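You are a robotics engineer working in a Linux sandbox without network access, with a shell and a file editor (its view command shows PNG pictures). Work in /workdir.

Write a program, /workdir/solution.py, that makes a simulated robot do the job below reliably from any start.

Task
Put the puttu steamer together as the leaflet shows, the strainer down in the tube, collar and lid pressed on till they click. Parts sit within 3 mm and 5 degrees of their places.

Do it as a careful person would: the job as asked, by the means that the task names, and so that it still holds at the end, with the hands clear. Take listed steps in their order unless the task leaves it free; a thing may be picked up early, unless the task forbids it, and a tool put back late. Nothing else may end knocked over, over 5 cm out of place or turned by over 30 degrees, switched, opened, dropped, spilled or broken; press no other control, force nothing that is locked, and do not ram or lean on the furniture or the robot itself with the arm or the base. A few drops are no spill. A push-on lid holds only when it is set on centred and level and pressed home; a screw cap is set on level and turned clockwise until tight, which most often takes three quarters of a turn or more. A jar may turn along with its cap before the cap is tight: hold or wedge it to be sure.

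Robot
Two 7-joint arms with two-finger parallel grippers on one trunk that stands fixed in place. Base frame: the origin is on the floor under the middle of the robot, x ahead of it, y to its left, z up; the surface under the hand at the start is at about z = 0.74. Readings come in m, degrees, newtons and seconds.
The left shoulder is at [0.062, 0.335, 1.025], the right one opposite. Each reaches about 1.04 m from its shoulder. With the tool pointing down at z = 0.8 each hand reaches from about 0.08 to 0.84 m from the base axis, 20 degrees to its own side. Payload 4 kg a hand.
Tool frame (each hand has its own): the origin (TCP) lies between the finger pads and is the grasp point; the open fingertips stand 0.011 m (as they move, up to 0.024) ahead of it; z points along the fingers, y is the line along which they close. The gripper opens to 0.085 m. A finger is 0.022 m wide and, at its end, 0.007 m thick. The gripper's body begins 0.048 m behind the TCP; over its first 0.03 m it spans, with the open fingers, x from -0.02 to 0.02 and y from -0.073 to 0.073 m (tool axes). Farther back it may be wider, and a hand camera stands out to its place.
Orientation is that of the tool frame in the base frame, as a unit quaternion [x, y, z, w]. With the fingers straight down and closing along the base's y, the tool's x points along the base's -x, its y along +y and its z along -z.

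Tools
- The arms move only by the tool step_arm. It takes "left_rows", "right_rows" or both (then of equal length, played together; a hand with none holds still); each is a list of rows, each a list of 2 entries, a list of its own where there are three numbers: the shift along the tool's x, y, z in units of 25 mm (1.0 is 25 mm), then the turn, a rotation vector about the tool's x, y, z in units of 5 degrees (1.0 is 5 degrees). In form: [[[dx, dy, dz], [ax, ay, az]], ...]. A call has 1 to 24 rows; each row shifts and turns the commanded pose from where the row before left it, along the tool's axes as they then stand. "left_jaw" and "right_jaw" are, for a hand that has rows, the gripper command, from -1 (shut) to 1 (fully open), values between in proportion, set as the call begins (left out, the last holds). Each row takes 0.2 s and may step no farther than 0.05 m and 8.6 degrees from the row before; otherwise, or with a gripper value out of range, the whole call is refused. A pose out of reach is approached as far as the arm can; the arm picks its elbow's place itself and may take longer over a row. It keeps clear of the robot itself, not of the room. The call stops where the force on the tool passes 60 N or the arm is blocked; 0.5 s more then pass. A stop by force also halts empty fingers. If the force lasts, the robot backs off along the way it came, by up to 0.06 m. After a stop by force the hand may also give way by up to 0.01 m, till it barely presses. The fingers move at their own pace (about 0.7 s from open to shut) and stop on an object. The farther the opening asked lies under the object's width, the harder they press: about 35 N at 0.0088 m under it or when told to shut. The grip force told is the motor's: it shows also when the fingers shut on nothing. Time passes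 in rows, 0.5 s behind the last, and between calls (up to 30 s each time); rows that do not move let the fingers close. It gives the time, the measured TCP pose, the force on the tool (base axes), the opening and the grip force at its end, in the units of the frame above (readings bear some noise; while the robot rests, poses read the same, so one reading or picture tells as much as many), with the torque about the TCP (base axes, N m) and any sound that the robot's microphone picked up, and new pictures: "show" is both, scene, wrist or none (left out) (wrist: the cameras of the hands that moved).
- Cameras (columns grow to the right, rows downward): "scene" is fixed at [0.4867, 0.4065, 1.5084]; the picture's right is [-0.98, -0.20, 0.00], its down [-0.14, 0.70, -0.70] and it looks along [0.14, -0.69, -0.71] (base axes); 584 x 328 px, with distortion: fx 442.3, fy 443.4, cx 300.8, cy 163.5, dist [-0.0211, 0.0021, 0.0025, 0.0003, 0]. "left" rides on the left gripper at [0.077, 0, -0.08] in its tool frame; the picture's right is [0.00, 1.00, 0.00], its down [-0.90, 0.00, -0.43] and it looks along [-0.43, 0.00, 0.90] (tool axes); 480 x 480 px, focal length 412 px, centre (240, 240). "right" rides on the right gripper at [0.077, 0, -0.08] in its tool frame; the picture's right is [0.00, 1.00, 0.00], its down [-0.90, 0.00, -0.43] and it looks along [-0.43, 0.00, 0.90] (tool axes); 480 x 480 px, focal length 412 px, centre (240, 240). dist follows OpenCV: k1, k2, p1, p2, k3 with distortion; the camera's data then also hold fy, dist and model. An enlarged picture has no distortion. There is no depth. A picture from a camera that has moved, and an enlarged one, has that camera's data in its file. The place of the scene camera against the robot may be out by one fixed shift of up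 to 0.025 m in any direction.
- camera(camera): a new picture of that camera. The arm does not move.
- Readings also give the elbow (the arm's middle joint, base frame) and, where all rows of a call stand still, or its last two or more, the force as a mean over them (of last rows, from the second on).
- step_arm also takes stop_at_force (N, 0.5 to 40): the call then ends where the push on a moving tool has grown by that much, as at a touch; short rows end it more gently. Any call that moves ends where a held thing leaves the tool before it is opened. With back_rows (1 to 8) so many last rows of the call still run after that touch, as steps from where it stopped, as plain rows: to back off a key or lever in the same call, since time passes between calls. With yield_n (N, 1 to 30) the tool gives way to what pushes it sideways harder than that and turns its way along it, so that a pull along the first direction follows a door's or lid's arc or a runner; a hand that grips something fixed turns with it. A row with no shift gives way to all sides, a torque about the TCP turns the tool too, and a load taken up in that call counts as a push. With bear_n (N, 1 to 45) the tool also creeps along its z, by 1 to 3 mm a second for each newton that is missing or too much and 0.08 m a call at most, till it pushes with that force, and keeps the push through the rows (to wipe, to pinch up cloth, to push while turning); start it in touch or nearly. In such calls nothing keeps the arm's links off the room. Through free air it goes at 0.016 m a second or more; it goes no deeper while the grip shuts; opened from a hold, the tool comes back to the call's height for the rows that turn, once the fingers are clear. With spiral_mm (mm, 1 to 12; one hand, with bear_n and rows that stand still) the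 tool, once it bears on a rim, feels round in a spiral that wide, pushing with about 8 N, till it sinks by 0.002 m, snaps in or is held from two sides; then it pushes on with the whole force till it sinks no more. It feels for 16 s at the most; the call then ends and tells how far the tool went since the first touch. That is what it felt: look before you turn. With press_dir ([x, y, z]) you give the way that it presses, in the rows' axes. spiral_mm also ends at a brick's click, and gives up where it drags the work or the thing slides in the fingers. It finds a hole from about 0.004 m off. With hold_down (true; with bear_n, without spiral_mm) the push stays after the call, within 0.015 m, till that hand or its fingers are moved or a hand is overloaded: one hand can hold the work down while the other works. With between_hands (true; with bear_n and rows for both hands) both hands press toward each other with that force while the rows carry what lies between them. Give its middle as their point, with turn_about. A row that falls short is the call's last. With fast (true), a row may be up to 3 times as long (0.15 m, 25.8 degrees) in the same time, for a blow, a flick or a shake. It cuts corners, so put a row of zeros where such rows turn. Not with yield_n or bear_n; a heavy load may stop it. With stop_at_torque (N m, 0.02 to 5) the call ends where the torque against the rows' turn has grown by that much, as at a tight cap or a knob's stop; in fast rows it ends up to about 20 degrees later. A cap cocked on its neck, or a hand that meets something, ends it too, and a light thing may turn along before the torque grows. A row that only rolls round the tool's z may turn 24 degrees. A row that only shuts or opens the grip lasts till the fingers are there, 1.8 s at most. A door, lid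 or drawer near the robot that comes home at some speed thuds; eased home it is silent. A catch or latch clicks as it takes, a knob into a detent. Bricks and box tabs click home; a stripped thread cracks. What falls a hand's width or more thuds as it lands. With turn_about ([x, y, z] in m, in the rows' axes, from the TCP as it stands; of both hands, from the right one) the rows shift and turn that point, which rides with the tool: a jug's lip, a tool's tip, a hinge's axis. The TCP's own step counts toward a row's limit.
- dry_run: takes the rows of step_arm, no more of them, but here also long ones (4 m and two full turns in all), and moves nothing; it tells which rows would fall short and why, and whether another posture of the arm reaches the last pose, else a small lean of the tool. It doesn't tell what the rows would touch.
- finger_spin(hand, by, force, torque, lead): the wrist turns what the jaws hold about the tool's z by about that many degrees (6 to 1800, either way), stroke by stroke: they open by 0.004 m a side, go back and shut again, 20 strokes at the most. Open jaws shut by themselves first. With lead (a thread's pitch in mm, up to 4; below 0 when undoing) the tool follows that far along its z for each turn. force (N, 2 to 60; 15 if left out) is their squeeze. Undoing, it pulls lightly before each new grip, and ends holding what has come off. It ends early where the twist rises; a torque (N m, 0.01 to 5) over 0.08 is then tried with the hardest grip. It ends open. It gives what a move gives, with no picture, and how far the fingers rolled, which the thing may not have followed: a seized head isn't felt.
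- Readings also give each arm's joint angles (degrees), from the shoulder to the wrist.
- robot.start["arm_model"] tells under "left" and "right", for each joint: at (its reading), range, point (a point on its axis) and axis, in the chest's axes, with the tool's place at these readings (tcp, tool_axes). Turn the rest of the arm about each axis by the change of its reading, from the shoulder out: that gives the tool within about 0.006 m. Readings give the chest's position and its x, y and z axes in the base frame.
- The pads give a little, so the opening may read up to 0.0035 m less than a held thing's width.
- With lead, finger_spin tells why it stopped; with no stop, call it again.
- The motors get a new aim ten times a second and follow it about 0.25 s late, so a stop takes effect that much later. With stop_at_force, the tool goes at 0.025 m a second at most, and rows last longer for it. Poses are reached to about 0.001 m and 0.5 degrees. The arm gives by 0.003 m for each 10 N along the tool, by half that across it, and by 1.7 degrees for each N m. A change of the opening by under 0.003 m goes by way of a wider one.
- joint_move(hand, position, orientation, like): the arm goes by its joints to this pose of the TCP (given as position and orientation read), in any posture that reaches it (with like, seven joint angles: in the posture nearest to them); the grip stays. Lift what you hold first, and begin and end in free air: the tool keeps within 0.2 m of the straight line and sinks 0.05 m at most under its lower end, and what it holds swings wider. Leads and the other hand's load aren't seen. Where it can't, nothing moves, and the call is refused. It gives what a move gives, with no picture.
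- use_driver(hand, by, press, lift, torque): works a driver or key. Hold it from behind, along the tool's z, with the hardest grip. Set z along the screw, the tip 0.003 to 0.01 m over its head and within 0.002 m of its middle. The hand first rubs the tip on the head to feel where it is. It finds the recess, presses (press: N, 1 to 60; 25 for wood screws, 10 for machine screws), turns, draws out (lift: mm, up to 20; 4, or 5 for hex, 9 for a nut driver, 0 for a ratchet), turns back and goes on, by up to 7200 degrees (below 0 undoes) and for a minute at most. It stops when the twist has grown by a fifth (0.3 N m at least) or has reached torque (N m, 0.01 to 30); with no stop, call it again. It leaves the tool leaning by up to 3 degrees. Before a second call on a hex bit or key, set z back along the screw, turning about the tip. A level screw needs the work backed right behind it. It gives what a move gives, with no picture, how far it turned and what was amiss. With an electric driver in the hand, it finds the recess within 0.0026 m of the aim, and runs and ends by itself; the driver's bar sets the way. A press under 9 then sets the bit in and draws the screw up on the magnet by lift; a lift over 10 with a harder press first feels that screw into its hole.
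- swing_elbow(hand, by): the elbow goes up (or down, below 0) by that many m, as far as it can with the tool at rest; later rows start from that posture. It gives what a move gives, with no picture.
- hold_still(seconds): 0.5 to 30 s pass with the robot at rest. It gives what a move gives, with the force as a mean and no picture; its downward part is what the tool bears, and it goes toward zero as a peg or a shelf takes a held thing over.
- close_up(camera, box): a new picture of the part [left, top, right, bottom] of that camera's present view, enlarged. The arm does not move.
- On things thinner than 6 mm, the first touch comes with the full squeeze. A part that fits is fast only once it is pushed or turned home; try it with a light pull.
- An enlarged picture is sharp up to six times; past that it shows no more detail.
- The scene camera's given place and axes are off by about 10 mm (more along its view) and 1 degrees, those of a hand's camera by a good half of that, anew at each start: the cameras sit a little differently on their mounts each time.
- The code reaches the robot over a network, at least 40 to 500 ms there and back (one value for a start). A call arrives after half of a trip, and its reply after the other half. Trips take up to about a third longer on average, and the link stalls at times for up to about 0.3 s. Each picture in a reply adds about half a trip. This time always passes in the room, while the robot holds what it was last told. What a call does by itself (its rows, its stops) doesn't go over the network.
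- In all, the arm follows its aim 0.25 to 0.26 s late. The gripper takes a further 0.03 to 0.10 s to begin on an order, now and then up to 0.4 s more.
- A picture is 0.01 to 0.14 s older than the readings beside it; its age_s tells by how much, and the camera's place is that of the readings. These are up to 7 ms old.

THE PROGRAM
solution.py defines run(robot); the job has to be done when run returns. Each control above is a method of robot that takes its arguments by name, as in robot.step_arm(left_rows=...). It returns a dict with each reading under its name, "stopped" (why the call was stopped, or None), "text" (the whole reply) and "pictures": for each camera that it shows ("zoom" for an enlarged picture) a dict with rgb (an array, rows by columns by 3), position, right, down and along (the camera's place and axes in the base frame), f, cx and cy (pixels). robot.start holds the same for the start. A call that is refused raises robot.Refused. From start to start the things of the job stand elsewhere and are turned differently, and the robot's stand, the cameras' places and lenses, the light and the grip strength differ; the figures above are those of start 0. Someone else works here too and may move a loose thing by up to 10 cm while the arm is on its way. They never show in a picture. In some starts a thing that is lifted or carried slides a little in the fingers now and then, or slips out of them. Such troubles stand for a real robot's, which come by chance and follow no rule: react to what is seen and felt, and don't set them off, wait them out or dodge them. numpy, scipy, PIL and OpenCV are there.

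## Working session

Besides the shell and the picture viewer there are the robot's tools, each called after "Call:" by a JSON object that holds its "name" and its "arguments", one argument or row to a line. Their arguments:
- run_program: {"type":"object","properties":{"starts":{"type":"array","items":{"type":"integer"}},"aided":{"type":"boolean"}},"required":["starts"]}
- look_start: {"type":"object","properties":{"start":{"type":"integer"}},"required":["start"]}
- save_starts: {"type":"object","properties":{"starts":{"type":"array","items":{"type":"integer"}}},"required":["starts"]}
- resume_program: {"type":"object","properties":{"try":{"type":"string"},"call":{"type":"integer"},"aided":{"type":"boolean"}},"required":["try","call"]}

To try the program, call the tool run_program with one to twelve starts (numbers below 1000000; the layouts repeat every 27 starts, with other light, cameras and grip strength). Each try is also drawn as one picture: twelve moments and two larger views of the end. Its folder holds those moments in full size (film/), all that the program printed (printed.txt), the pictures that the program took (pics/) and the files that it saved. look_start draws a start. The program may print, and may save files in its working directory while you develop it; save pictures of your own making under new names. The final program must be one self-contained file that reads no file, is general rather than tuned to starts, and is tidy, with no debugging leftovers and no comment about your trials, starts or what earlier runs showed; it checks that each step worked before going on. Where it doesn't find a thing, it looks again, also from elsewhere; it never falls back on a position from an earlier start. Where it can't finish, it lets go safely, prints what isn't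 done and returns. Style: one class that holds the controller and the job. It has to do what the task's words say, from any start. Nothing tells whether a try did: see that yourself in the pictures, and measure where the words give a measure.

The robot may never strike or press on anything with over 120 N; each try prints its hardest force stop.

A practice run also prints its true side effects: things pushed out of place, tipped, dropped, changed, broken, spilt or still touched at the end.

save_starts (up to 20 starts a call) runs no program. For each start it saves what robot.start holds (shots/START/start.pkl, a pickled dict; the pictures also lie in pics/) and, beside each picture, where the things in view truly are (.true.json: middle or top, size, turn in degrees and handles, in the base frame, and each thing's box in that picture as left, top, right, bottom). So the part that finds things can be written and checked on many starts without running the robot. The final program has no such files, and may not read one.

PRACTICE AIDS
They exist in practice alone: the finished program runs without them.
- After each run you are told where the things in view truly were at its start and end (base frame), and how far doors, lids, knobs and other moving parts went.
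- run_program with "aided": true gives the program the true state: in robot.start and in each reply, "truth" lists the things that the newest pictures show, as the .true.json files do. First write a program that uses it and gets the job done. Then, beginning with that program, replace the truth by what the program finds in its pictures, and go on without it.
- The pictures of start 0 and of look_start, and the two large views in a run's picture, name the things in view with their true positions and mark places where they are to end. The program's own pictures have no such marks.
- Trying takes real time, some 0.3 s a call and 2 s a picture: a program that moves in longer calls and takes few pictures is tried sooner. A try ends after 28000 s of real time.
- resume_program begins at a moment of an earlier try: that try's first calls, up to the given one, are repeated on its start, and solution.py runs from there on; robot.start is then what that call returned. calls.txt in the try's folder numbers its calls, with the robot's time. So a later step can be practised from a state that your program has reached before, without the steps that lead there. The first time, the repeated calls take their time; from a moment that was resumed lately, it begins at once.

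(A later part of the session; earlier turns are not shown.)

```bash
cd /workdir && sed -n 480,960p core.py
```

```text
            raise Setback(f"{control} was refused: {refusal}") from refusal
        heard = self.now.get("heard", "")
        self.clicks += heard.count("snap") - heard.count("pop")
        self.view = None
        if "right" in self.now["pictures"]:
            self.view = self.make_view(self.now["pictures"]["right"])
            self.sag = self.view["hand"][0] - self.now["right_position"]
        if self.held and self.now["right_width"] < max(self.grip_width - 0.005, self.grip_width / 2):
            self.places[self.held] = np.r_[self.held_pose()[0][:2], self.counter]
            lost, self.held = self.held, None
            raise Setback(f"the {lost} slipped out of the fingers")
        return self.now["stopped"]

    def hand(self):
        """The hand's pose; the camera's place includes the arm's sag, which the plain reading lacks."""
        if self.view:
            return self.view["hand"]
        return self.now["right_position"] + self.sag, Rotation.from_quat(self.now["right_orientation"]).as_matrix()

    def move(self, *goals, step=0.04, look=True, **options):
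        """Goes through the goals on straight lines; returns whether a touch that was asked for ended the move.

        The arm picks its elbow's place itself, so brisk moves go in short calls and the elbow is watched.
        """
        rows = rows_along(straight_path(self.hand(), goals, step)) + [STILL] * (2 if look else 0)
        batch = 8 if step > 0.02 else 24
        for first in range(0, len(rows), batch):
            show = "wrist" if look and first + batch >= len(rows) else "none"
            stopped = self.call("step_arm", right_rows=rows[first:first + batch], show=show, **options)
            if self.now["right_elbow"][1] < self.wall + ELBOW_ROOM - 0.005:
                self.call("swing_elbow", hand="right", by=0.15)
            if stopped and "left the tool" in stopped and not self.held:
                return self.move(*goals, step=step, look=look, **options)
            if stopped and "stop_at_force" not in options:
                raise Setback(f"the arm was {stopped}")
            if stopped:
                return True
        return False

    def shift(self, by, **options):
        position, axes = self.hand()
        return self.move((position + by, axes), **options)

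    def set_fingers(self, opening, look=False):
        self.call("step_arm", right_rows=[STILL] * 3, right_jaw=jaw_for(opening), show="wrist" if look else "none")

    def upward_force(self):
        self.call("hold_still", seconds=2.5)
        return self.now["right_mean force"][2]

    def look(self):
        if not self.view:
            self.call("step_arm", right_rows=[STILL], show="wrist")
        return self.view

    # ---- planning ----

    def forward(self, angles):
        rotation, shift, pivots, hinges = LEVEL, np.zeros(3), np.empty((7, 3)), np.empty((7, 3))
        for i, angle in enumerate(np.radians(angles - self.model_angles)):
            pivots[i], hinges[i] = rotation @ self.pivots[i] + shift, rotation @ self.hinges[i]
            rotation = rotation @ turn(self.hinges[i] * angle)
            shift = pivots[i] - rotation @ self.pivots[i]
        return rotation @ self.model_pose[0] + shift, rotation @ self.model_pose[1], pivots, hinges

    def rehearse(self, poses, angles):
        """Follows the poses as the arm would; gives the least angle left to a joint's limit, or 0 if it fails.

        The arm has to keep off the wall and the robot's own neck; little room at the end counts like a near limit.
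        """
        spare, last_room, angles, forearms = np.inf, -np.inf, np.array(angles, float), []
        at_first = abs(angles[:, None] - self.limits)
        for position, axes in poses:
            for _ in range(10):
                p, a, pivots, hinges = self.forward(angles)
                error = np.r_[position - p, 0.3 * cv2.Rodrigues(axes @ a.T)[0].ravel()]
                if error @ error < 1e-6:
                    break
                jacobian = np.r_[np.cross(hinges, p - pivots).T, 0.3 * hinges.T]
                damped = jacobian @ jacobian.T + 1e-4 * np.eye(6)
                angles = angles + np.degrees(jacobian.T @ np.linalg.solve(damped, error))
            else:
                return 0
            forearm = np.linspace(pivots[3], pivots[5], 7)
            off_wall, off_neck = forearm[:, 1] - self.wall, np.hypot(*forearm[:, :2].T)
            room = min(off_wall[0] - ELBOW_ROOM, off_wall[-1] - 0.075, off_neck.min() - 0.09, off_neck[-1] - 0.16)
            if room < min(last_room, 0):
                return 0
            last_room = room - 0.002
            forearms.append(forearm[3:])
            left = (angles[:, None] - self.limits) * (1, -1)
            spare = left[left < at_first - 4].min(initial=spare)
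        free = room > 0 and distances(np.vstack(forearms), self.obstacles(without=self.held)).min() > 0.07
        return min(spare, 3 + 300 * room) if free else 0

    def obstacles(self, without=None):
        """Upright cylinders (x, y, radius, bottom, top) that cover the things on the counter."""
        things = [c for name, foot in self.places.items() if name != without for c in cylinders(name, foot)]
        if self.handle is not None:
            spine = [self.places["pot"] + self.handle * out + height * UP
                     for out, height in np.linspace((0.08, 0.071), (0.172, 0.092), 10)]
            things += [(x, y, 0.012, z - 0.013, z + 0.008) for x, y, z in spine]
        return np.reshape(things + self.clutter, (-1, 5))

    def clearance(self, pose, balls, things):
        """The least gap from the balls, which ride with the hand in that pose, to the things, the wall or the counter.

        The counter's height is known best, so a gap to it counts fourfold.
        """
        centres, radii = pose[0] + balls[:, :3] @ pose[1].T, balls[:, 3]
        gaps = np.minimum(distances(centres, things), centres[:, 1] - self.wall) - radii
        return min(gaps.min(), 4 * (centres[:, 2] - radii - self.counter).min())

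    def route(self, goal, opening):
        """Waypoints to the goal that keep the arm, the hand and its load clear of everything, or None."""
        start, things, balls = self.hand(), self.obstacles(without=self.held), hand_balls(opening)
        if self.held:
            balls = np.r_[balls, part_balls(self.held, self.in_hand)]
        ends = [(pose[0], self.clearance(pose, balls, things) - 0.002) for pose in (start, goal)]
        if ends[1][1] < -0.007:
            return None

        def is_free(pose, gap):
            gaps_at_ends = [least for end, least in ends if np.linalg.norm(pose[0] - end) < 0.13]
            return self.clearance(pose, balls, things) > min([gap] + gaps_at_ends)

        for gap, waypoints in ways_between(start, goal):
            if (all(is_free(pose, gap) for pose in straight_path(start, waypoints, 0.015))
                    and self.rehearse(straight_path(start, waypoints, 0.05), self.now["right_joint angles"]) > 3):
                return waypoints
        return None

    def travel(self, goal, opening=None):
        """Goes to the goal round all obstacles and sets the fingers on the way."""
        waypoints = self.route(goal, max(self.now["right_width"], opening or 0))
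        if waypoints is None:
            self.go_to_middle()
            if opening is not None:
                self.set_fingers(opening)
            waypoints = self.route(goal, self.now["right_width"])
        if waypoints is None:
            raise Setback("the arm has no free way")
        self.move(*waypoints, **({} if opening is None else {"right_jaw": jaw_for(opening)}))
        miss = seen_from(goal, self.hand())
        if np.linalg.norm(miss[0]) > 0.015 or tilt_of(miss[1]) > 4:
            raise Setback("the arm fell short")

    def go_to_middle(self):
        """Brings the arm to its easy posture, above everything."""
        position, axes = self.hand()
        goals = [(MIDDLE, hand_axes(heading, 15)) for heading in (0, 40, -40)]
        goals.append((np.r_[position[:2], MIDDLE[2]], axes))
        for _ in range(2):
            for goal in goals:
                waypoints = self.route(goal, self.now["right_width"])
                if waypoints:
                    self.move(*waypoints, look=False)
                    return self.take_easy_posture()
            self.call("swing_elbow", hand="right", by=0.15)
        raise Setback("the arm has no free way")

    def take_easy_posture(self):
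        orientation = Rotation.from_matrix(MIDDLE_POSE[1]).as_quat().tolist()
        self.call("joint_move", hand="right", position=MIDDLE.tolist(), orientation=orientation, like=EASY_POSTURE)

    def ease(self, poses):
        """The least spare angle, up to 15 degrees, with which the arm gets from its easy posture through the poses."""
        return min(self.rehearse(straight_path(MIDDLE_POSE, poses, 0.08), EASY_POSTURE), 15)

    def seat_of(self, name):
        return self.places["pot"] + PARTS[name]["seat"] * UP

    def mouth_of(self, name):
        base = PARTS[name]["on"]
        return self.seat_of(base) + height_of(base) * UP

    def stand_off(self, name, axes):
        """Where the held part's foot waits so that the camera sees the whole mouth past it.

        High up, it waits beside the steamer, on the side that it comes from, and not between the pot and the
        counter's front edge.
        """
        camera = grasp_pose(name, 0.06 * UP, axes)[0] + axes @ CAMERA_PLACE
        side = np.sign((self.places["pot"] - self.places[name]) @ axes[:, 1])
        ray = axes @ CAMERA_AXES @ ((0.37 * side, -0.2, 1) if PARTS[name]["on"] == "tube" else (0, -0.3, 1))
        return self.mouth_of(name) + 0.06 * UP - camera + ray * camera[2] / ray[2]

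    def best_heading(self, lean, way_for):
        """The heading at the pot that is easiest on the arm for the poses that way_for(axes) gives, and its ease."""
        outward = self.places["pot"] - self.pivots[1]
        best, palm, things = (-np.inf, 0), hand_balls(FULL_OPENING)[:6], self.obstacles()
        for heading in np.degrees(np.arctan2(outward[1], outward[0])) + np.array([0, -25, 25, -50, 50, -75, 75]):
            way = way_for(hand_axes(heading, lean))
            if best[0] < 15 and all(self.clearance(pose, palm, things) > 0.005 for pose in way):
                best = max(best, (self.ease(way), heading), key=lambda option: option[0])
        return best

    def pose_at_pot(self, least_lean, pose_for):
        """The easiest pose that pose_for(axes) gives, with no more lean than the arm needs to reach it."""
        for lean in range(least_lean, least_lean + 31, 10):
            ease, heading = self.best_heading(lean, lambda axes: [pose_for(axes)])
            if ease > 5:
                break
        return pose_for(hand_axes(heading, lean))

    def easiest(self, options):
        """Of the options (merit, poses, choice), the choice that is best once the arm's ease counts too, or None."""
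        best = (-np.inf, None)
        for merit, way, choice in sorted(options, key=lambda option: -option[0]):
            ease = self.ease(way) if merit + 30 > best[0] else 0
            if ease > 3 and merit + 2 * ease > best[0]:
                best = (merit + 2 * ease, choice)
        return best[1]

    def safest_grasp(self, name, pose, opening, grasps):
        """Of the grasps (merit, hand's pose, way back), the pose and way that leave most room, or None."""
        things, balls, options = self.obstacles(without=name), hand_balls(opening), []
        for merit, grasp, back in grasps:
            way = [(grasp[0] + out * back, grasp[1]) for out in np.linspace(0.085, 0, 10)]
            gap = min(self.clearance(at, balls, things) for at in way)
            if gap > 0.001:
                load = part_balls(name, seen_from(grasp, pose))
                *load_gaps, at_rest = (self.clearance(at, load, things) for at in way)
                if min(load_gaps) > min(at_rest, 0) - 0.003:
                    merit = merit + 1500 * min(gap, 0.02) + 500 * min(load_gaps + [0.01])
                    options.append((merit, [way[0], grasp], (grasp, back)))
        return self.easiest(options)

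    def plan(self, name):
        """The hand's axes and way back for taking the part and its heading for setting the part in, or None."""
        part, foot, grasps, set_headings = PARTS[name], self.places[name], [], {}

        def way_in(axes):
            feet = self.stand_off(name, axes), self.mouth_of(name), self.seat_of(name)
            return [grasp_pose(name, place, axes) for place in feet]

        for lean in range(0, part["leans"] + 1, 5):
            set_ease, set_headings[lean] = self.best_heading(lean, way_in)
            grasps += [(2 * set_ease - 20 * abs(lean - 10) / part["leans"] - 0.04 * abs(heading) - 0.1 * slant,
                        grasp_pose(name, foot, hand_axes(heading, lean)), -hand_axes(heading, slant)[:, 2])
                       for heading in range(-135, 136, 15) for slant in {0, lean, lean + 20} if set_ease > 3]
        if not grasps:
            raise Setback("the steamer is out of reach")
        choice = self.safest_grasp(name, (foot, LEVEL), part["opening"], grasps)
        if choice is None:
            return None
        (_, axes), back = choice
        return axes, back, set_headings[round(lean_of(axes))]

    def plan_lift(self, name, pose, opening):
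        """The hand's pose and way back for taking the part from any side so that it can then be stood upright."""
        (width, heights, slant), axis, grasps = PARTS[name]["across"], pose[1][:, 2], []
        headings = (np.degrees(np.arctan2(axis[1], axis[0])) + np.arange(0, 360, 15)) % 360 - 180
        for height, heading, lean in product(heights, headings[abs(headings) < 150], range(-45, 61, 5)):
            axes, point = hand_axes(heading, lean), pose[0] + height * axis
            grasp = pinch_pose(np.r_[point[:2], max(point[2] - 0.011, self.counter + 0.003)], axes, width)
            (position, turned), balls = seen_from(pose, grasp), hand_balls(opening)[:6]
            palm_gaps = distances(balls[:, :3] @ turned.T + position, np.array(cylinders(name, 0 * UP))) - balls[:, 3]
            skew = abs(axes[:, 1] @ axis)
            if skew < slant and palm_gaps.min() > 0.003:
                tilt_left = min(tilt_of(hand_axes(0, other) @ turned.T) for other in range(-45, 61, 5))
                stands = tilt_left < PARTS[name]["settles"]
                merit = 25 * stands - 0.3 * tilt_left - 100 * skew ** 2 - 0.04 * abs(heading)
                for roll in (0, -0.35, 0.35):
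                    rolled = point + turn(roll * axis) @ (grasp[0] - point), turn(roll * axis) @ axes
                    grasps += [(merit + back[2] - 30 * abs(roll), rolled, back) for back in (UP, -rolled[1][:, 2])]
        return self.safest_grasp(name, pose, opening, grasps)

    def plan_drag(self, name, pose):
        """The hand's pose with the shut fingertips just higher than the part, and the way to sweep it into the open.

        A steel part is drawn along by its top. The rubber collar clings to the counter, so it is hooked by its hole
        or else pushed from behind.
        """
        things, balls, drags = self.obstacles(without=name), hand_balls(0), []
        middle, top = pose[0] + pose[1][:, 2] * height_of(name) / 2, part_balls(name, pose)[:, 2].max()
        pulls = circles([(1, 0)], 16)[0]
        ends = np.r_[middle[:2], self.counter + 0.075] + 0.07 * pulls
        room = np.minimum(distances(ends, things), ends[:, 1] - self.wall)
        open_ways = np.argsort(-room)[:10]
        if name == "collar":
            starts = [(offset, open_ways, 1) for offset in np.r_[[(0, 0)], 0.009 * pulls[::2, :2]]]
            starts += [(-0.057 * pulls[i, :2], [i], 0.6) for i in open_ways]
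        else:
            within = part_balls(name, (pose[0] - middle, pose[1] * (0.7, 0.7, 1)))
            starts = [(offset, open_ways[:8:2], 1) for offset in np.unique(within[:, :2].round(2), axis=0)]
        for (offset, ways, share), heading, lean in product(starts, range(-135, 136, 15), range(0, 61, 15)):
            low, high = (touch_pose(np.r_[middle[:2] + offset, z], hand_axes(heading, lean), 0)
                         for z in (self.counter + 0.01, top + 0.005))
            if all(self.clearance(at, balls, things) > 0.001 for at in (low, high)):
                merit = -500 * np.linalg.norm(offset) - 0.04 * abs(heading)
                drags += [(merit + 500 * room[i], high, share * pulls[i]) for i in ways]
        return self.safest_grasp(name, pose, 0, drags)

    def plan_landing(self, upright):
        """The hand's pose that has the held part on a free spot: upright, or else lying and handy to take again."""
        name, things = self.held, self.obstacles(without=self.held)
        load, balls = part_balls(name, self.in_hand)[:, :3], hand_balls(FULL_OPENING)
        xs, ys = np.arange(0.40, 0.61, 0.05), np.arange(self.wall + 0.14, 0.08, 0.05)
        spots = np.array(list(product(xs, ys, [self.counter + 0.02])))
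        room = distances(spots, things, 0.14)
        tilt, tolerance = (0, PARTS[name]["settles"]) if upright else (PARTS[name]["rests"][0][0], 6)
        misses = {lean: abs(tilt_of(hand_axes(0, lean) @ self.in_hand[1]) - tilt) for lean in range(-90, 91, 5)}
        leans = [lean for lean, miss in misses.items() if miss < tolerance]
        options = []
        for lean, i, heading in product(leans, np.argsort(-room)[:15], range(-120, 121, 15)):
            axes = hand_axes(heading, lean)
            points, (x, y, _) = load @ axes.T, axes @ self.in_hand[1][:, 2]
            pose = np.r_[spots[i, :2] - points.mean(0)[:2], self.counter - points[:, 2].min()], axes
            next_grasp = [] if upright else [(pose[0] + 0.01 * UP, hand_axes(np.degrees(np.arctan2(-y, -x)), 50))]
            gap = min(self.clearance(at, balls, things) for at in [pose] + next_grasp)
            if gap > 0.01 and distances(points + pose[0], things).min() > 0.015:
                merit = 500 * min(gap, 0.04) + 200 * room[i] - misses[lean] - 0.15 * abs(heading)
                options.append((merit, [(pose[0] + 0.1 * UP, axes), pose] + next_grasp, pose))
        return self.easiest(options)

    # ---- seeing ----

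    def make_view(self, picture):
        rgb = picture["rgb"].astype(np.float32)
        brightness = rgb.sum(2)
        neutral = np.median(rgb[brightness <= np.median(brightness)], 0).clip(1)
        rgb *= neutral.mean() / neutral
        axes = Rotation.from_matrix(np.column_stack([picture[key] for key in ("right", "down", "along")])).as_matrix()
        tool_axes = axes @ CAMERA_AXES.T
        view = dict(told=(np.array(picture["position"]), axes), f=picture["f"], rgb=rgb,
                    centre=np.array([picture["cx"], picture["cy"]]) - 0.5,
                    hand=(picture["position"] - tool_axes @ CAMERA_PLACE, tool_axes),
                    grey=cv2.GaussianBlur(16 * np.sqrt(rgb.mean(2)), (0, 0), 0.7),
                    red=cv2.GaussianBlur(rgb[..., 0] - rgb[..., 1:].max(2), (0, 0), 0.7),
                    free=np.pad(np.ones(np.subtract(brightness.shape, 8), np.uint8), 4))
        self.correct(view)
        half, tip = self.now["right_width"] / 2, fingertip(self.now["right_width"]) + 0.002
        finger = np.array([(0.013, half - 0.002, tip), (0.013, half + 0.010, tip), (0.013, half - 0.002, -0.05),
                           (0.020, half + 0.030, -0.03), (0.020, half + 0.030, -0.05)])
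        for side in (-1, 1):
            blank_out(view, np.r_[finger * (1, side, 1), finger * (-1, side, 1)] @ tool_axes.T + view["hand"][0])
        return view

    def correct(self, view):
        place, axes = view["told"]
        view["place"], view["axes"] = place + axes @ self.mount_error[:3], axes @ turn(self.mount_error[3:])

    def level_of(self, name):
        return self.seat_of(name)[2] if name in self.done else self.counter

    def best_group(self, views, name):
        """The sightings of the part, one a view, that agree best on a place."""
        level, groups = self.level_of(name), []
        seen = [sightings(view, name, level, view["place"] + 0.4 * view["axes"][:, 2], 0.32) for view in views]
        for seed in sum(seen, []):
            near = [[f for f in fits if np.linalg.norm(f["pose"][0] - seed["pose"][0]) < 0.025] for fits in seen]
            groups.append([fits[0] for fits in near if fits])
        return max(groups, key=lambda group: sum(f["merits"].sum() - 1 for f in group), default=[])

    def calibrate(self):
        """Fits the camera's mounting error and the counter's height to all sightings; returns the parts' places."""
        groups = list(self.sighted.values()) + self.sighted_before
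        start = np.r_[np.zeros(6), 0.74, np.ravel([np.mean([f["pose"][0][:2] for f in group], 0) for group in groups])]
        prior = 20 / np.r_[[0.005] * 3, [0.008] * 3, 0.001, [1.0] * 2 * len(groups)] ** 2
        x = np.r_[self.mount_error, self.counter, start[7:]]
        for softness in (8, 4, 2, 1, 1, 0.7, 0.7):
            matrix, vector = np.diag(prior), prior * (start - x)
            for i, group in enumerate(groups):
                foot = np.r_[x[7 + 2 * i:9 + 2 * i], x[6]]
                for found in group:
                    view = found["view"]
                    self.correct(view)
                    distance, change, points = misfit(view, found["traced"], (foot, LEVEL))
                    jacobian = np.zeros((len(distance), len(x)))
                    jacobian[:, :3] = -change @ view["axes"]
                    jacobian[:, 3:6] = -np.cross(points - view["place"], change) @ view["axes"]
                    jacobian[:, 6], jacobian[:, 7 + 2 * i:9 + 2 * i] = change[:, 2], change[:, :2]
                    weighted = jacobian.T / (1 + (distance / softness) ** 2)
                    matrix, vector = matrix + weighted @ jacobian, vector + weighted @ distance
            x += np.linalg.solve(matrix, vector)
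            self.mount_error, self.counter = x[:6].copy(), x[6]
        self.correct(self.view)
        return {name: np.r_[x[7 + 2 * i:9 + 2 * i], x[6]] for i, name in enumerate(self.sighted)}

    def find_handle(self, views):
        """The direction of the pot's handle, from its two long edges."""
        angle = np.radians(np.arange(0, 360, 0.5))
        way = np.column_stack([np.cos(angle), np.sin(angle), 0 * angle])[:, None]
        out, height = np.linspace((0.085, 0.072), (0.172, 0.092), 24).T
        spine = self.places["pot"] + way * out[:, None] + np.outer(height, UP)
        score = 0
        for view in views:
            for side in (-0.01, 0.01):
                pixels = project(view, spine + side * np.cross(UP, way))
                normals = (pixels[:, -1:] - pixels[:, :1])[..., ::-1] * (1, -1)
                normals /= np.linalg.norm(normals, axis=2, keepdims=True)
                score += (edge_merit(view["grey"], pixels, normals, 0) * (sample(view["free"], pixels) > 0)).mean(1)
        return way[np.argmax(score), 0]

    def find_wall(self, views):
        """The y of the bright wall that ends the dark counter on the right."""
        ys = np.arange(-0.35, -0.75, -0.002)
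        x, y = np.meshgrid(np.arange(0.35, 0.8, 0.005), ys)
        strips = []
        for view in views:
            pixels = project(view, np.dstack([x, y, np.full_like(x, self.counter)]))
            strips.append(np.ma.array(sample(view["grey"], pixels), mask=sample(view["free"], pixels) == 0))
        profile = np.ma.median(np.ma.hstack(strips), 1).filled(np.inf)
        return ys[np.argmax(np.r_[profile[:-1] > 1.25 * np.median(profile[:30]), True])] + 0.012

    def get_ready(self):
        """Takes the left hand out of the way and turns the right one round, away from the wall."""
        left = np.array(self.now["left_position"]), Rotation.from_quat(self.now["left_orientation"]).as_matrix()
        if left[0][1] < 0.3:
            self.call("step_arm", left_rows=rows_along(straight_path(left, [(LEFT_REST, left[1])], 0.04)))
        way, inward = -np.sign(self.now["right_joint angles"][6]), MIDDLE - (0.04, 0, 0.02)
        heading = heading_of(self.hand()[1])
        self.move((inward, hand_axes(heading + 25 * way, 0)), (inward, hand_axes(heading + 100 * way, 0)),
                  MIDDLE_POSE, look=False)
        self.take_easy_posture()

    def look_around(self):
        """Goes to each lookout that the arm can safely reach, and yields the picture from there."""
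        hanging = np.linalg.norm(self.in_hand[0]) if self.held else 0
        tops = [foot[2] + height_of(name) for name, foot in self.places.items() if name != self.held]
        lowest = max(tops, default=self.counter) + hanging + 0.06
        for (x, y, z), heading, lean in LOOKOUTS:
            goal = (np.array([x, y, max(z, lowest)]), hand_axes(heading, lean))
            if self.route(goal, FULL_OPENING):
                self.travel(goal, None if self.held else FULL_OPENING)
                yield self.look()

    def take_stock(self, views):
        """Places the parts and calibrates the camera by these views; returns whether each part was seen twice."""
        for _ in range(2):
            groups = {name: self.best_group(views, name) for name in PARTS}
            self.sighted = {name: group for name, group in groups.items() if group}
            self.places = self.calibrate() if self.sighted else {}
            for view in views:
                self.correct(view)
        return min(map(len, groups.values())) > 1

    def survey(self):
        """Finds the parts, the handle and the wall."""
        views = []
        for view in self.look_around():
            views.append(view)
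            if len(views) >= LEAST_VIEWS and self.take_stock(views):
                break
        if "pot" not in self.places:
            raise Setback("the pot was not found")
        self.handle, self.wall = self.find_handle(views), self.find_wall(views)

    def blank_things(self, view, name, above):
        """The picture without what the load and the other things, as far as they rise over that level, hide."""
        view = dict(view)
        if self.held:
            blank_part(view, self.held, self.held_pose())
        for x, y, radius, bottom, top in self.obstacles(without=name)[:-len(self.clutter) or None]:
            points = circles([(radius, max(bottom, above)), (radius, top)], 16).reshape(-1, 3) + (x, y, 0)
            if top > above + 0.01 and ((points - view["place"]) @ view["axes"][:, 2]).min() > 0.01:
                blank_out(view, points)
        return view

    def clear_view(self, name):
        return self.blank_things(self.look(), name, self.level_of(name) + height_of(name))

    def put_at(self, name, place):
        """Notes the part's place; what is already put together moves as one."""
        stack = ["pot"] + self.done
        for other in stack if name in stack else [name]:
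            self.places[other] = np.r_[place[:2], self.level_of(other)]

    def locate(self, name):
        """Updates the part's place from the present picture; returns how far off it was, or infinity if unseen."""
        guess = self.places[name]
        seen = sightings(self.clear_view(name), name, self.level_of(name), guess, 0.13)
        seen = [f for f in seen if np.linalg.norm((f["pose"][0] - guess)[:2]) < 0.003] or seen
        if not seen:
            return np.inf
        found = seen[0]
        if name not in ["pot"] + self.done:
            stayed = np.linalg.norm((found["pose"][0] - guess)[:2]) < 0.006
            self.sighted[name] = (self.sighted.get(name, []) if stayed else []) + [found]
            self.calibrate()
```

```bash
cd /workdir && sed -n 960,1404p core.py
```

```text
            self.calibrate()
            found = fit(found["view"], name, found["pose"])
        self.put_at(name, found["pose"][0])
        return np.linalg.norm((self.places[name] - guess)[:2])

    def track(self, name):
        """Like locate, but a part whose place is hidden from here is taken to have stayed."""
        off = self.locate(name)
        if off == np.inf and fit(self.clear_view(name), name, (self.places[name], LEVEL))["shown"].min() < 0.5:
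            return 0
        return off

    def search_steamer(self, name):
        """Looks for the steamer, by that part of it, till two lookouts agree on its place."""
        views = []
        for _ in self.look_around():
            views.append(self.clear_view(name))
            group = self.best_group(views, name)
            if len(group) > 1:
                self.put_at(name, np.mean([f["pose"][0] for f in group], 0))
                self.handle = self.find_handle(views)
                return
        raise Setback(f"the {name} was not found")

    def state_on_counter(self, views, name):
        """The part's state (middle, yaw, tilt); the whole counter is combed unless it is seen to stand."""
        group = self.best_group(views, name)
        places = np.reshape([f["pose"][0][:2] for f in group], (-1, 2))
        if (cdist(places, places) < 0.008).sum() <= len(places):
            places = np.array(list(product(np.arange(0.18, 0.98, 0.01), np.arange(self.wall, 0.25, 0.01))))
        rests = [(0, height_of(name) / 2)] + PARTS[name]["rests"]
        states = [(x, y, self.counter + height, yaw, np.radians(tilt)) for tilt, height in rests
                  for yaw in np.radians(range(0, 360 if tilt % 180 else 1, 12)) for x, y in places]
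        states += [(*place, self.counter + height, np.arctan2(way[1], way[0]) + aside, np.radians(tilt))
                   for place, way in zip(places, self.places["pot"][:2] - places) if 0.07 < np.linalg.norm(way) < 0.14
                   for tilt, height in PARTS[name].get("propped", []) for aside in np.radians(range(-60, 61, 12))]
        views = [without_strangers(view, (0, self.wall, self.counter)) for view in views]
        state, merit = best_state(views, name, np.array(states))
        if merit < 0.27:
            raise Setback(f"the {name} was not found")
        return state

    def find_clutter(self, views):
        """Thin upright cylinders over all else on the counter: the space that stands out in nearly all views.

        From above, a wide thing seems as high as it is wide; so that it doesn't bar the hand, it counts as low.
        """
        xs, ys, zs = np.arange(0.3, 0.95, 0.01), np.arange(self.wall + 0.02, 0.3, 0.01), np.arange(0.005, 0.1, 0.01)
        points = np.stack(np.meshgrid(xs, ys, self.counter + zs, indexing="ij"), 3)
        seen, filled = 0, 0
        for view in views:
            pixels, rays = project(view, points), points - view["place"]
            ground = view["place"] + rays * (self.counter - view["place"][2]) / rays[..., 2:]
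            free = sample(view["free"], pixels) * (ground[..., 1] > self.wall) * (ground[..., 0] > 0.3)
            seen, filled = seen + free, filled + free * sample(stands_out(view), pixels)
        solid = (filled > 1) & (filled >= 0.75 * seen)
        heights = (solid * (np.cumsum(~solid, 2) < 4) * (zs + 0.005)).max(2)
        inward = cv2.distanceTransform((heights > 0).astype(np.uint8), cv2.DIST_C, 3)
        wide = cv2.dilate(inward, np.ones((9, 9))) > 3
        heights = np.where(wide, np.minimum(heights, 0.015 * inward.clip(max=3)), heights)
        tops = self.counter + heights - 0.004
        return [(xs[i], ys[j], 0.001, self.counter, tops[i, j]) for i, j in np.argwhere(heights)]

    def search_counter(self, name):
        """Looks for the part from all lookouts and maps what stands round it; returns its state."""
        self.go_to_middle()
        views = [self.blank_things(view, name, self.counter) for view in self.look_around()]
        state = self.state_on_counter(views, name)
        for view in views:
            blank_part(view, name, pose_of(name, state))
        self.clutter = self.find_clutter(views)
        return state

    def look_closer(self, name, state):
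        """The part's state by the present picture; one that is mostly hidden from here is taken to have stayed."""
        view = self.blank_things(self.look(), name, self.counter + 0.04)
        closer, merit = best_state([view], name, state[None])
        if merit > 0.18:
            return closer
        if sample(view["free"], project(view, part_balls(name, pose_of(name, state))[:, :3])).mean() < 0.5:
            return state
        raise Setback(f"the {name} does not lie where it was seen")

    def held_pose(self):
        position, axes = self.hand()
        return position + axes @ self.in_hand[0], axes @ self.in_hand[1]

    def hold_at(self, pose):
        self.in_hand = seen_from(self.hand(), pose)

    def check_hold(self):
        """Measures anew how the held part sits in the fingers.

        Rings within its outline mimic a lower or tilted part, so fits that keep it high and straight win.
        """
        view, (foot, axes), part = self.look(), self.held_pose(), PARTS[self.held]
        grip, hinge = foot + axes[:, 2] * (part["tips"] + 0.005), self.hand()[1][:, 1]
        swings = [(0, 1e-4)] + [(swing, 0.05) for swing in (0, -0.1, 0.1) if part["swings"]]
        best = (-np.inf, (foot, axes))
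        for slide, (swing, tilt) in product((0, 0.006, -0.006, 0.012), swings):
            guess = grip + turn(hinge * swing) @ (foot - grip) - slide * UP, turn(hinge * swing) @ axes
            found = fit(view, self.held, guess, rise=0.005, tilt=tilt)
            risen, tipped = found["pose"][0][2] - foot[2], tilt_of(axes.T @ found["pose"][1])
            worth = found["merits"].sum() + 25 * min(risen, 0) - 0.03 * tipped
            if found["merits"][0] > 0.55 and worth > best[0]:
                best = (worth, found["pose"])
            if all(found["merits"] > (0.75, 0.4)) and abs(risen) < 0.002 and tipped < 3:
                break
        self.hold_at(best[1])

    def inspect(self, name):
        """How far the part's top is from its place on the steamer, and its tilt; None if it is not seen there."""
        if name == "strainer":
            self.locate("tube")
        view, seat, mouth = self.look(), self.seat_of(name), self.mouth_of(name)
        if name == "strainer":
            fits = [fit(view, name, (seat, LEVEL), rise=1e-4, tilt=0.05)]
            fits = [f for f in fits if f["merits"][1] > 0.55]
        else:
            guesses = [seat] + [place for level, within in ((seat[2], 0.12), (mouth[2], 0.03))
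                                for place in ring_places(view, name, level, seat, within, 2)]
            fits = [fit(view, name, (guess, LEVEL), off=0.006, rise=0.005, tilt=0.1) for guess in guesses]
            fits = [f for f in fits if f["merits"][0] > 0.55 and f["merits"][1] > 0.4]
        if not fits:
            return None
        foot, axes = max(fits, key=lambda f: f["merits"].sum())["pose"]
        self.places[name] = foot + (axes[:, 2] - UP) * height_of(name)
        if name != "strainer" and foot[2] < seat[2] + 0.005 and tilt_of(axes) < 4:
            self.put_at("pot", foot)
        return self.places[name] - self.seat_of(name), 0 if name == "strainer" else tilt_of(axes)

    # ---- the job ----

    def hand_pose_for(self, foot, heading=None):
        """The hand's pose that has the held part upright with its foot there."""
        axes, axis = self.hand()[1], self.held_pose()[1][:, 2]
        axes = turn(np.cross(axis, UP)) @ axes
        if heading is not None:
            axes = turn(np.radians(heading - heading_of(axes)) * UP) @ axes
        return foot - axes @ self.in_hand[0], axes

    def reach_for(self, name, axes, back):
        """Brings the open fingers round the part, looking on the way; returns whether it stayed where it was."""
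        part = PARTS[name]
        near = 0.008 + (height_of(name) - part["tips"]) * back[2] + 0.6 * part["width"] * np.hypot(*back[:2])
        self.travel(grasp_pose(name, self.places[name] + 0.085 * back, axes), part["opening"])
        off = self.track(name)
        if off == np.inf:
            del self.places[name]
            return False
        for out in (near + 0.004, near, near):
            goal = grasp_pose(name, self.places[name] + out * back, axes)
            way = goal[0] - self.hand()[0]
            if off < 0.008 and abs(way @ axes[:, 1]) + 0.2 * np.linalg.norm(way) > 0.002:
                self.move(goal)
                off = self.track(name)
        if off > 0.008:
            return False
        touched = self.move(grasp_pose(name, self.places[name], axes), step=0.004, stop_at_force=4)
        if touched or 0.005 < self.locate(name) < np.inf:
            self.shift(0.05 * back)
            return False
        return True

    def grip(self, name, pose, width, tolerance=0.004):
        """Shuts the fingers on the part, which has that pose and width; returns whether they hold it."""
        opening = self.now["right_width"]
        self.set_fingers(0)
        if abs(self.now["right_width"] - width) > tolerance:
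            self.set_fingers(opening)
            return False
        self.held, self.grip_width = name, self.now["right_width"]
        self.hold_at(pose)
        if name in self.sighted:
            self.sighted_before.append(self.sighted.pop(name))
        return True

    def travel_to_part(self, name, pose, goal, opening):
        """Goes to the goal and keeps clear of the part, which lies in that pose, too."""
        clutter = self.clutter
        self.clutter = clutter + [(x, y, 0, self.counter, z) for x, y, z, _ in part_balls(name, pose)]
        self.travel(goal, opening)
        self.clutter = clutter

    def drag_out(self, name, pose):
        """Sweeps a part that the fingers can't get round into the open, pressing down lightly."""
        choice = self.plan_drag(name, pose)
        if choice is None:
            raise Setback(f"there is no safe way to take the {name}")
        (position, axes), pull = choice
        self.travel_to_part(name, pose, (position + 0.085 * pull, axes), 0)
        self.places.pop(name, None)
        if not self.move((position, axes), step=0.005, stop_at_force=3):
            self.move(touch_pose(np.r_[(position + axes[:, 2] * fingertip(0))[:2], self.counter + 0.01], axes, 0),
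                      step=0.003, stop_at_force=2)
        self.shift(0.085 * pull, step=0.004, look=False, bear_n=LIGHT_PUSH, press_dir=(axes.T @ -UP).tolist())
        self.shift(0.07 * UP, step=0.01)

    def stand_in_open(self, name, state):
        """Takes the fallen or hemmed-in part from the counter and puts it down upright on a free spot."""
        width = PARTS[name]["across"][0]
        opening = min(width + 0.024, FULL_OPENING)
        for _ in range(3):
            pose = pose_of(name, state)
            choice = self.plan_lift(name, pose, opening)
            if choice is None:
                return self.drag_out(name, pose)
            grasp, back = choice
            self.travel_to_part(name, pose, (grasp[0] + 0.085 * back, grasp[1]), opening)
            closer = self.look_closer(name, state)
            off, state = closer[:3] - state[:3], closer
            if np.linalg.norm(off) < 0.006:
                break
        way = [(grasp[0] + off + out * back, grasp[1]) for out in (0.06, 0)]
        touched = self.move(*way, step=0.005, stop_at_force=3)
        gripped = not touched and self.grip(name, pose_of(name, state), width, tolerance=0.7 * width)
        self.shift(0.07 * back, step=0.01)
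        if not gripped:
            raise Setback(f"the {name} could not be gripped")
        self.put_down()

    def take(self, name):
        """Picks the part up from the counter; returns the heading for setting it in."""
        for _ in range(6):
            if name not in self.places:
                state = self.search_counter(name)
                if state[4]:
                    self.stand_in_open(name, state)
                    continue
                self.put_at(name, state)
            plan = self.plan(name)
            if plan is None:
                self.stand_in_open(name, np.r_[self.places[name] + height_of(name) / 2 * UP, 0, 0])
                continue
            axes, back, set_heading = plan
            if self.reach_for(name, axes, back):
                gripped = self.grip(name, (self.places[name], LEVEL), PARTS[name]["width"])
                self.shift(0.05 * back, step=0.015)
                if gripped:
                    self.check_hold()
                    return set_heading
                del self.places[name]
        raise Setback(f"the {name} could not be taken")

    def find_mouth(self, name, heading):
        """Carries the part to where the camera sees the mouth that it goes into, and measures both."""
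        base = PARTS[name]["on"]
        for _ in range(4):
            axes = self.hand_pose_for(0, heading)[1]
            self.travel(self.hand_pose_for(self.stand_off(name, axes), heading))
            self.check_hold()
            off = self.locate(base)
            if off < 0.015:
                return
            if off == np.inf:
                self.search_steamer(base)
        raise Setback(f"the {base} is not to be seen")

    def centre_over(self, point):
        """Brings the held part's foot over the point; corrections are halved, as part of each miss is chance."""
        self.move(self.hand_pose_for(point + 0.015 * UP), step=0.02)
        self.check_hold()
        for share in (0.7, 0.5, 0.5):
            foot = self.held_pose()[0]
            self.move(self.hand_pose_for(np.r_[(foot + share * (point - foot))[:2], point[2] + 0.004]), step=0.01)
            self.check_hold()
            if np.linalg.norm((self.held_pose()[0] - point)[:2]) < 0.001:
                break

    def lower_in(self, name):
        """Lowers the held part and, once it has entered, pushes it on; returns how far short of its seat it ends."""
        mouth, seat, clicks = self.mouth_of(name), self.seat_of(name), PARTS[name]["clicks"]
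        touched = self.shift((seat[2] - 0.008 - self.held_pose()[0][2]) * UP, step=0.003, stop_at_force=3)
        self.check_hold()
        level = self.held_pose()[0][2]
        if not touched:
            return np.inf
        if level < mouth[2] - 0.0025 and (self.clicks < 1 if clicks else level > seat[2] + 0.003):
            self.shift(-0.024 * UP, step=0.0011, stop_at_force=14 if clicks else 9)
            self.check_hold()
        return self.held_pose()[0][2] - seat[2]

    def set_in(self, name, heading):
        """Brings the held part onto its seat; if it catches on the rim, tries again, later a little to the side."""
        self.clicks = 0
        for side in [0, 0] + [0.0016 * turn(angle * UP)[0] for angle in np.radians([0, 180, 60, 240, 120, 300])]:
            self.find_mouth(name, heading)
            mouth = self.mouth_of(name)
            self.centre_over(mouth + side)
            if -0.009 < self.lower_in(name) < 0.007 or PARTS[name]["clicks"] and self.clicks > 0:
                self.let_go(room=min(0.012, 0.4 * self.grip_width))
                return
            self.shift((mouth[2] + 0.015 - self.held_pose()[0][2]) * UP, step=0.01)
        raise Setback(f"the {name} does not go in")

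    def let_go(self, room=0.012):
        """Opens the fingers by that much and lifts them off the part."""
        top, self.held = part_balls(self.held, self.held_pose())[:, 2].max(), None
        self.set_fingers(self.grip_width + room)
        self.shift((max(top - self.hand()[0][2], 0) + 0.045) * UP, step=0.015)

    def put_down(self):
        """Stands the held part on the counter; one that can't be turned upright is laid down for a better grasp."""
        if not self.held:
            return
        name, standing = self.held, self.plan_landing(upright=True)
        landing = standing or self.plan_landing(upright=False)
        if landing is None:
            raise Setback(f"there is no room to put the {name} down")
        self.travel((landing[0] + 0.04 * UP, landing[1]))
        self.move((landing[0] - 0.004 * UP, landing[1]), step=0.003, stop_at_force=2)
        self.places.pop(name, None)
        if standing:
            self.put_at(name, self.held_pose()[0])
        self.let_go(room=0.03)
        self.go_to_middle()

    def hover(self, name, foot):
        """Brings the open fingers above the part whose foot is there, on the steamer; returns the hand's axes."""
        above = self.pose_at_pot(10, lambda axes: grasp_pose(name, foot + 0.06 * UP, axes))
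        self.travel(above, PARTS[name]["opening"])
        return above[1]

    def grip_on_steamer(self, name):
        foot = self.places[name]
        touched = self.move(grasp_pose(name, foot, self.hover(name, foot)), step=0.004, stop_at_force=4)
        if touched or not self.grip(name, (foot, LEVEL), PARTS[name]["width"]):
            self.shift(0.05 * UP, step=0.015)
            raise Setback(f"the {name} could not be gripped on the steamer")

    def press_on(self, name, *forces):
        """Presses on the part's top with the fingertips, with one steady force after the other."""
        top, span = np.r_[self.seat_of(name)[:2], self.places[name][2] + height_of(name)], PARTS[name]["span"]
        above, axes = self.pose_at_pot(5, lambda axes: touch_pose(top + 0.035 * UP, axes, span))
        self.travel((above, axes), span)
        self.move(touch_pose(top + 0.004 * UP, axes, span), step=0.004, look=False, stop_at_force=3)
        for force in forces:
            self.call("step_arm", right_rows=[STILL] * 12, bear_n=force, press_dir=(axes.T @ -UP).tolist())
        self.shift(0.045 * UP, step=0.015, look=False)

    def holds_fast(self, name):
        """Tries the part with a light pull: a fast one lifts what carries it, or clicks when it is set back."""
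        unloaded = self.upward_force()
        self.grip_on_steamer(name)
        self.shift(0.004 * UP, step=0.001, look=False)
        weight = unloaded - self.upward_force()
        self.clicks = 0
        self.shift(-0.009 * UP, step=0.001, stop_at_force=2)
        self.let_go()
        return weight > 1.2 or self.clicks > 0

    def make_fast(self, name):
        """Checks that the part sits in its place and has clicked if it should; presses on it till it has."""
        clicks = PARTS[name]["clicks"]
        for presses, force in enumerate([20, 26, 32, 0] if clicks else [8, 0]):
            seen = self.inspect(name)
            if seen is None:
                raise Setback(f"the {name} is not seen on the steamer")
            aside, above, tilt = np.linalg.norm(seen[0][:2]), seen[0][2], seen[1]
            if aside < 0.006 and above < 0.003 and tilt < 4:
                if not clicks or self.clicks > 0 or presses and self.holds_fast(name):
                    return
            if not force or aside > 0.008:
                break
            self.press_on(name, LIGHT_PUSH, force, LIGHT_PUSH)
            self.hover(name, self.seat_of(name))
        if not (clicks and self.holds_fast(name)):
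            self.grip_on_steamer(name)
            self.shift((self.mouth_of(name)[2] + 0.02 - self.places[name][2]) * UP, step=0.005)
        raise Setback(f"the {name} is not home")

    def is_on_steamer(self, name):
        """After a setback, frees the hand and tells whether the part has ended up on the steamer."""
        if self.held:
            self.put_down()
            return False
        self.hover(name, self.seat_of(name))
        if self.inspect(name):
            return True
        self.places.pop(name, None)
        return False

    def find_parts(self):
        for attempt in range(3):
            try:
                if attempt == 0:
                    self.get_ready()
                else:
                    self.go_to_middle()
                return self.survey()
            except Setback as setback:
                print(setback)
        raise Setback("giving up the search for the parts")

    def put_in_place(self, name):
        for attempt in range(ATTEMPTS):
            try:
                if attempt == 0 or not self.is_on_steamer(name):
                    self.set_in(name, self.take(name))
                self.make_fast(name)
                self.done.append(name)
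                self.clutter = []
                self.put_at(name, self.places["tube" if name == "strainer" else name])
                return
            except Setback as setback:
                print(setback)
        raise Setback(f"giving up on the {name}")

    def settle(self):
        """A jolt can pop a part loose in its seat; under a light push on the lid it clicks in again."""
        for _ in range(3):
            self.clicks = 0
            self.press_on("lid", LIGHT_PUSH, LIGHT_PUSH + 1)
            if self.clicks >= 0:
                return
        raise Setback("the collar or the lid keeps popping loose")

    def let_down(self):
        """Lowers what the hand still holds till it touches something, and lets go."""
        if self.held:
            self.shift((self.counter - self.hand()[0][2]) * UP, step=0.005, stop_at_force=2)
            self.let_go()

    def withdraw(self):
        self.travel((MIDDLE + 0.08 * UP, MIDDLE_POSE[1]))

    def assemble(self):
        try:
            self.find_parts()
            for name in STEPS:
                self.put_in_place(name)
            self.settle()
        except Setback as setback:
            print(setback)
        for last_step in (self.put_down, self.let_down, self.withdraw):
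            try:
                last_step()
            except Setback as setback:
                print(setback)
        if self.done != STEPS:
            print("not done:", ", ".join(STEPS[len(self.done):]))


def run(robot):
    SteamerAssembler(robot).assemble()
```

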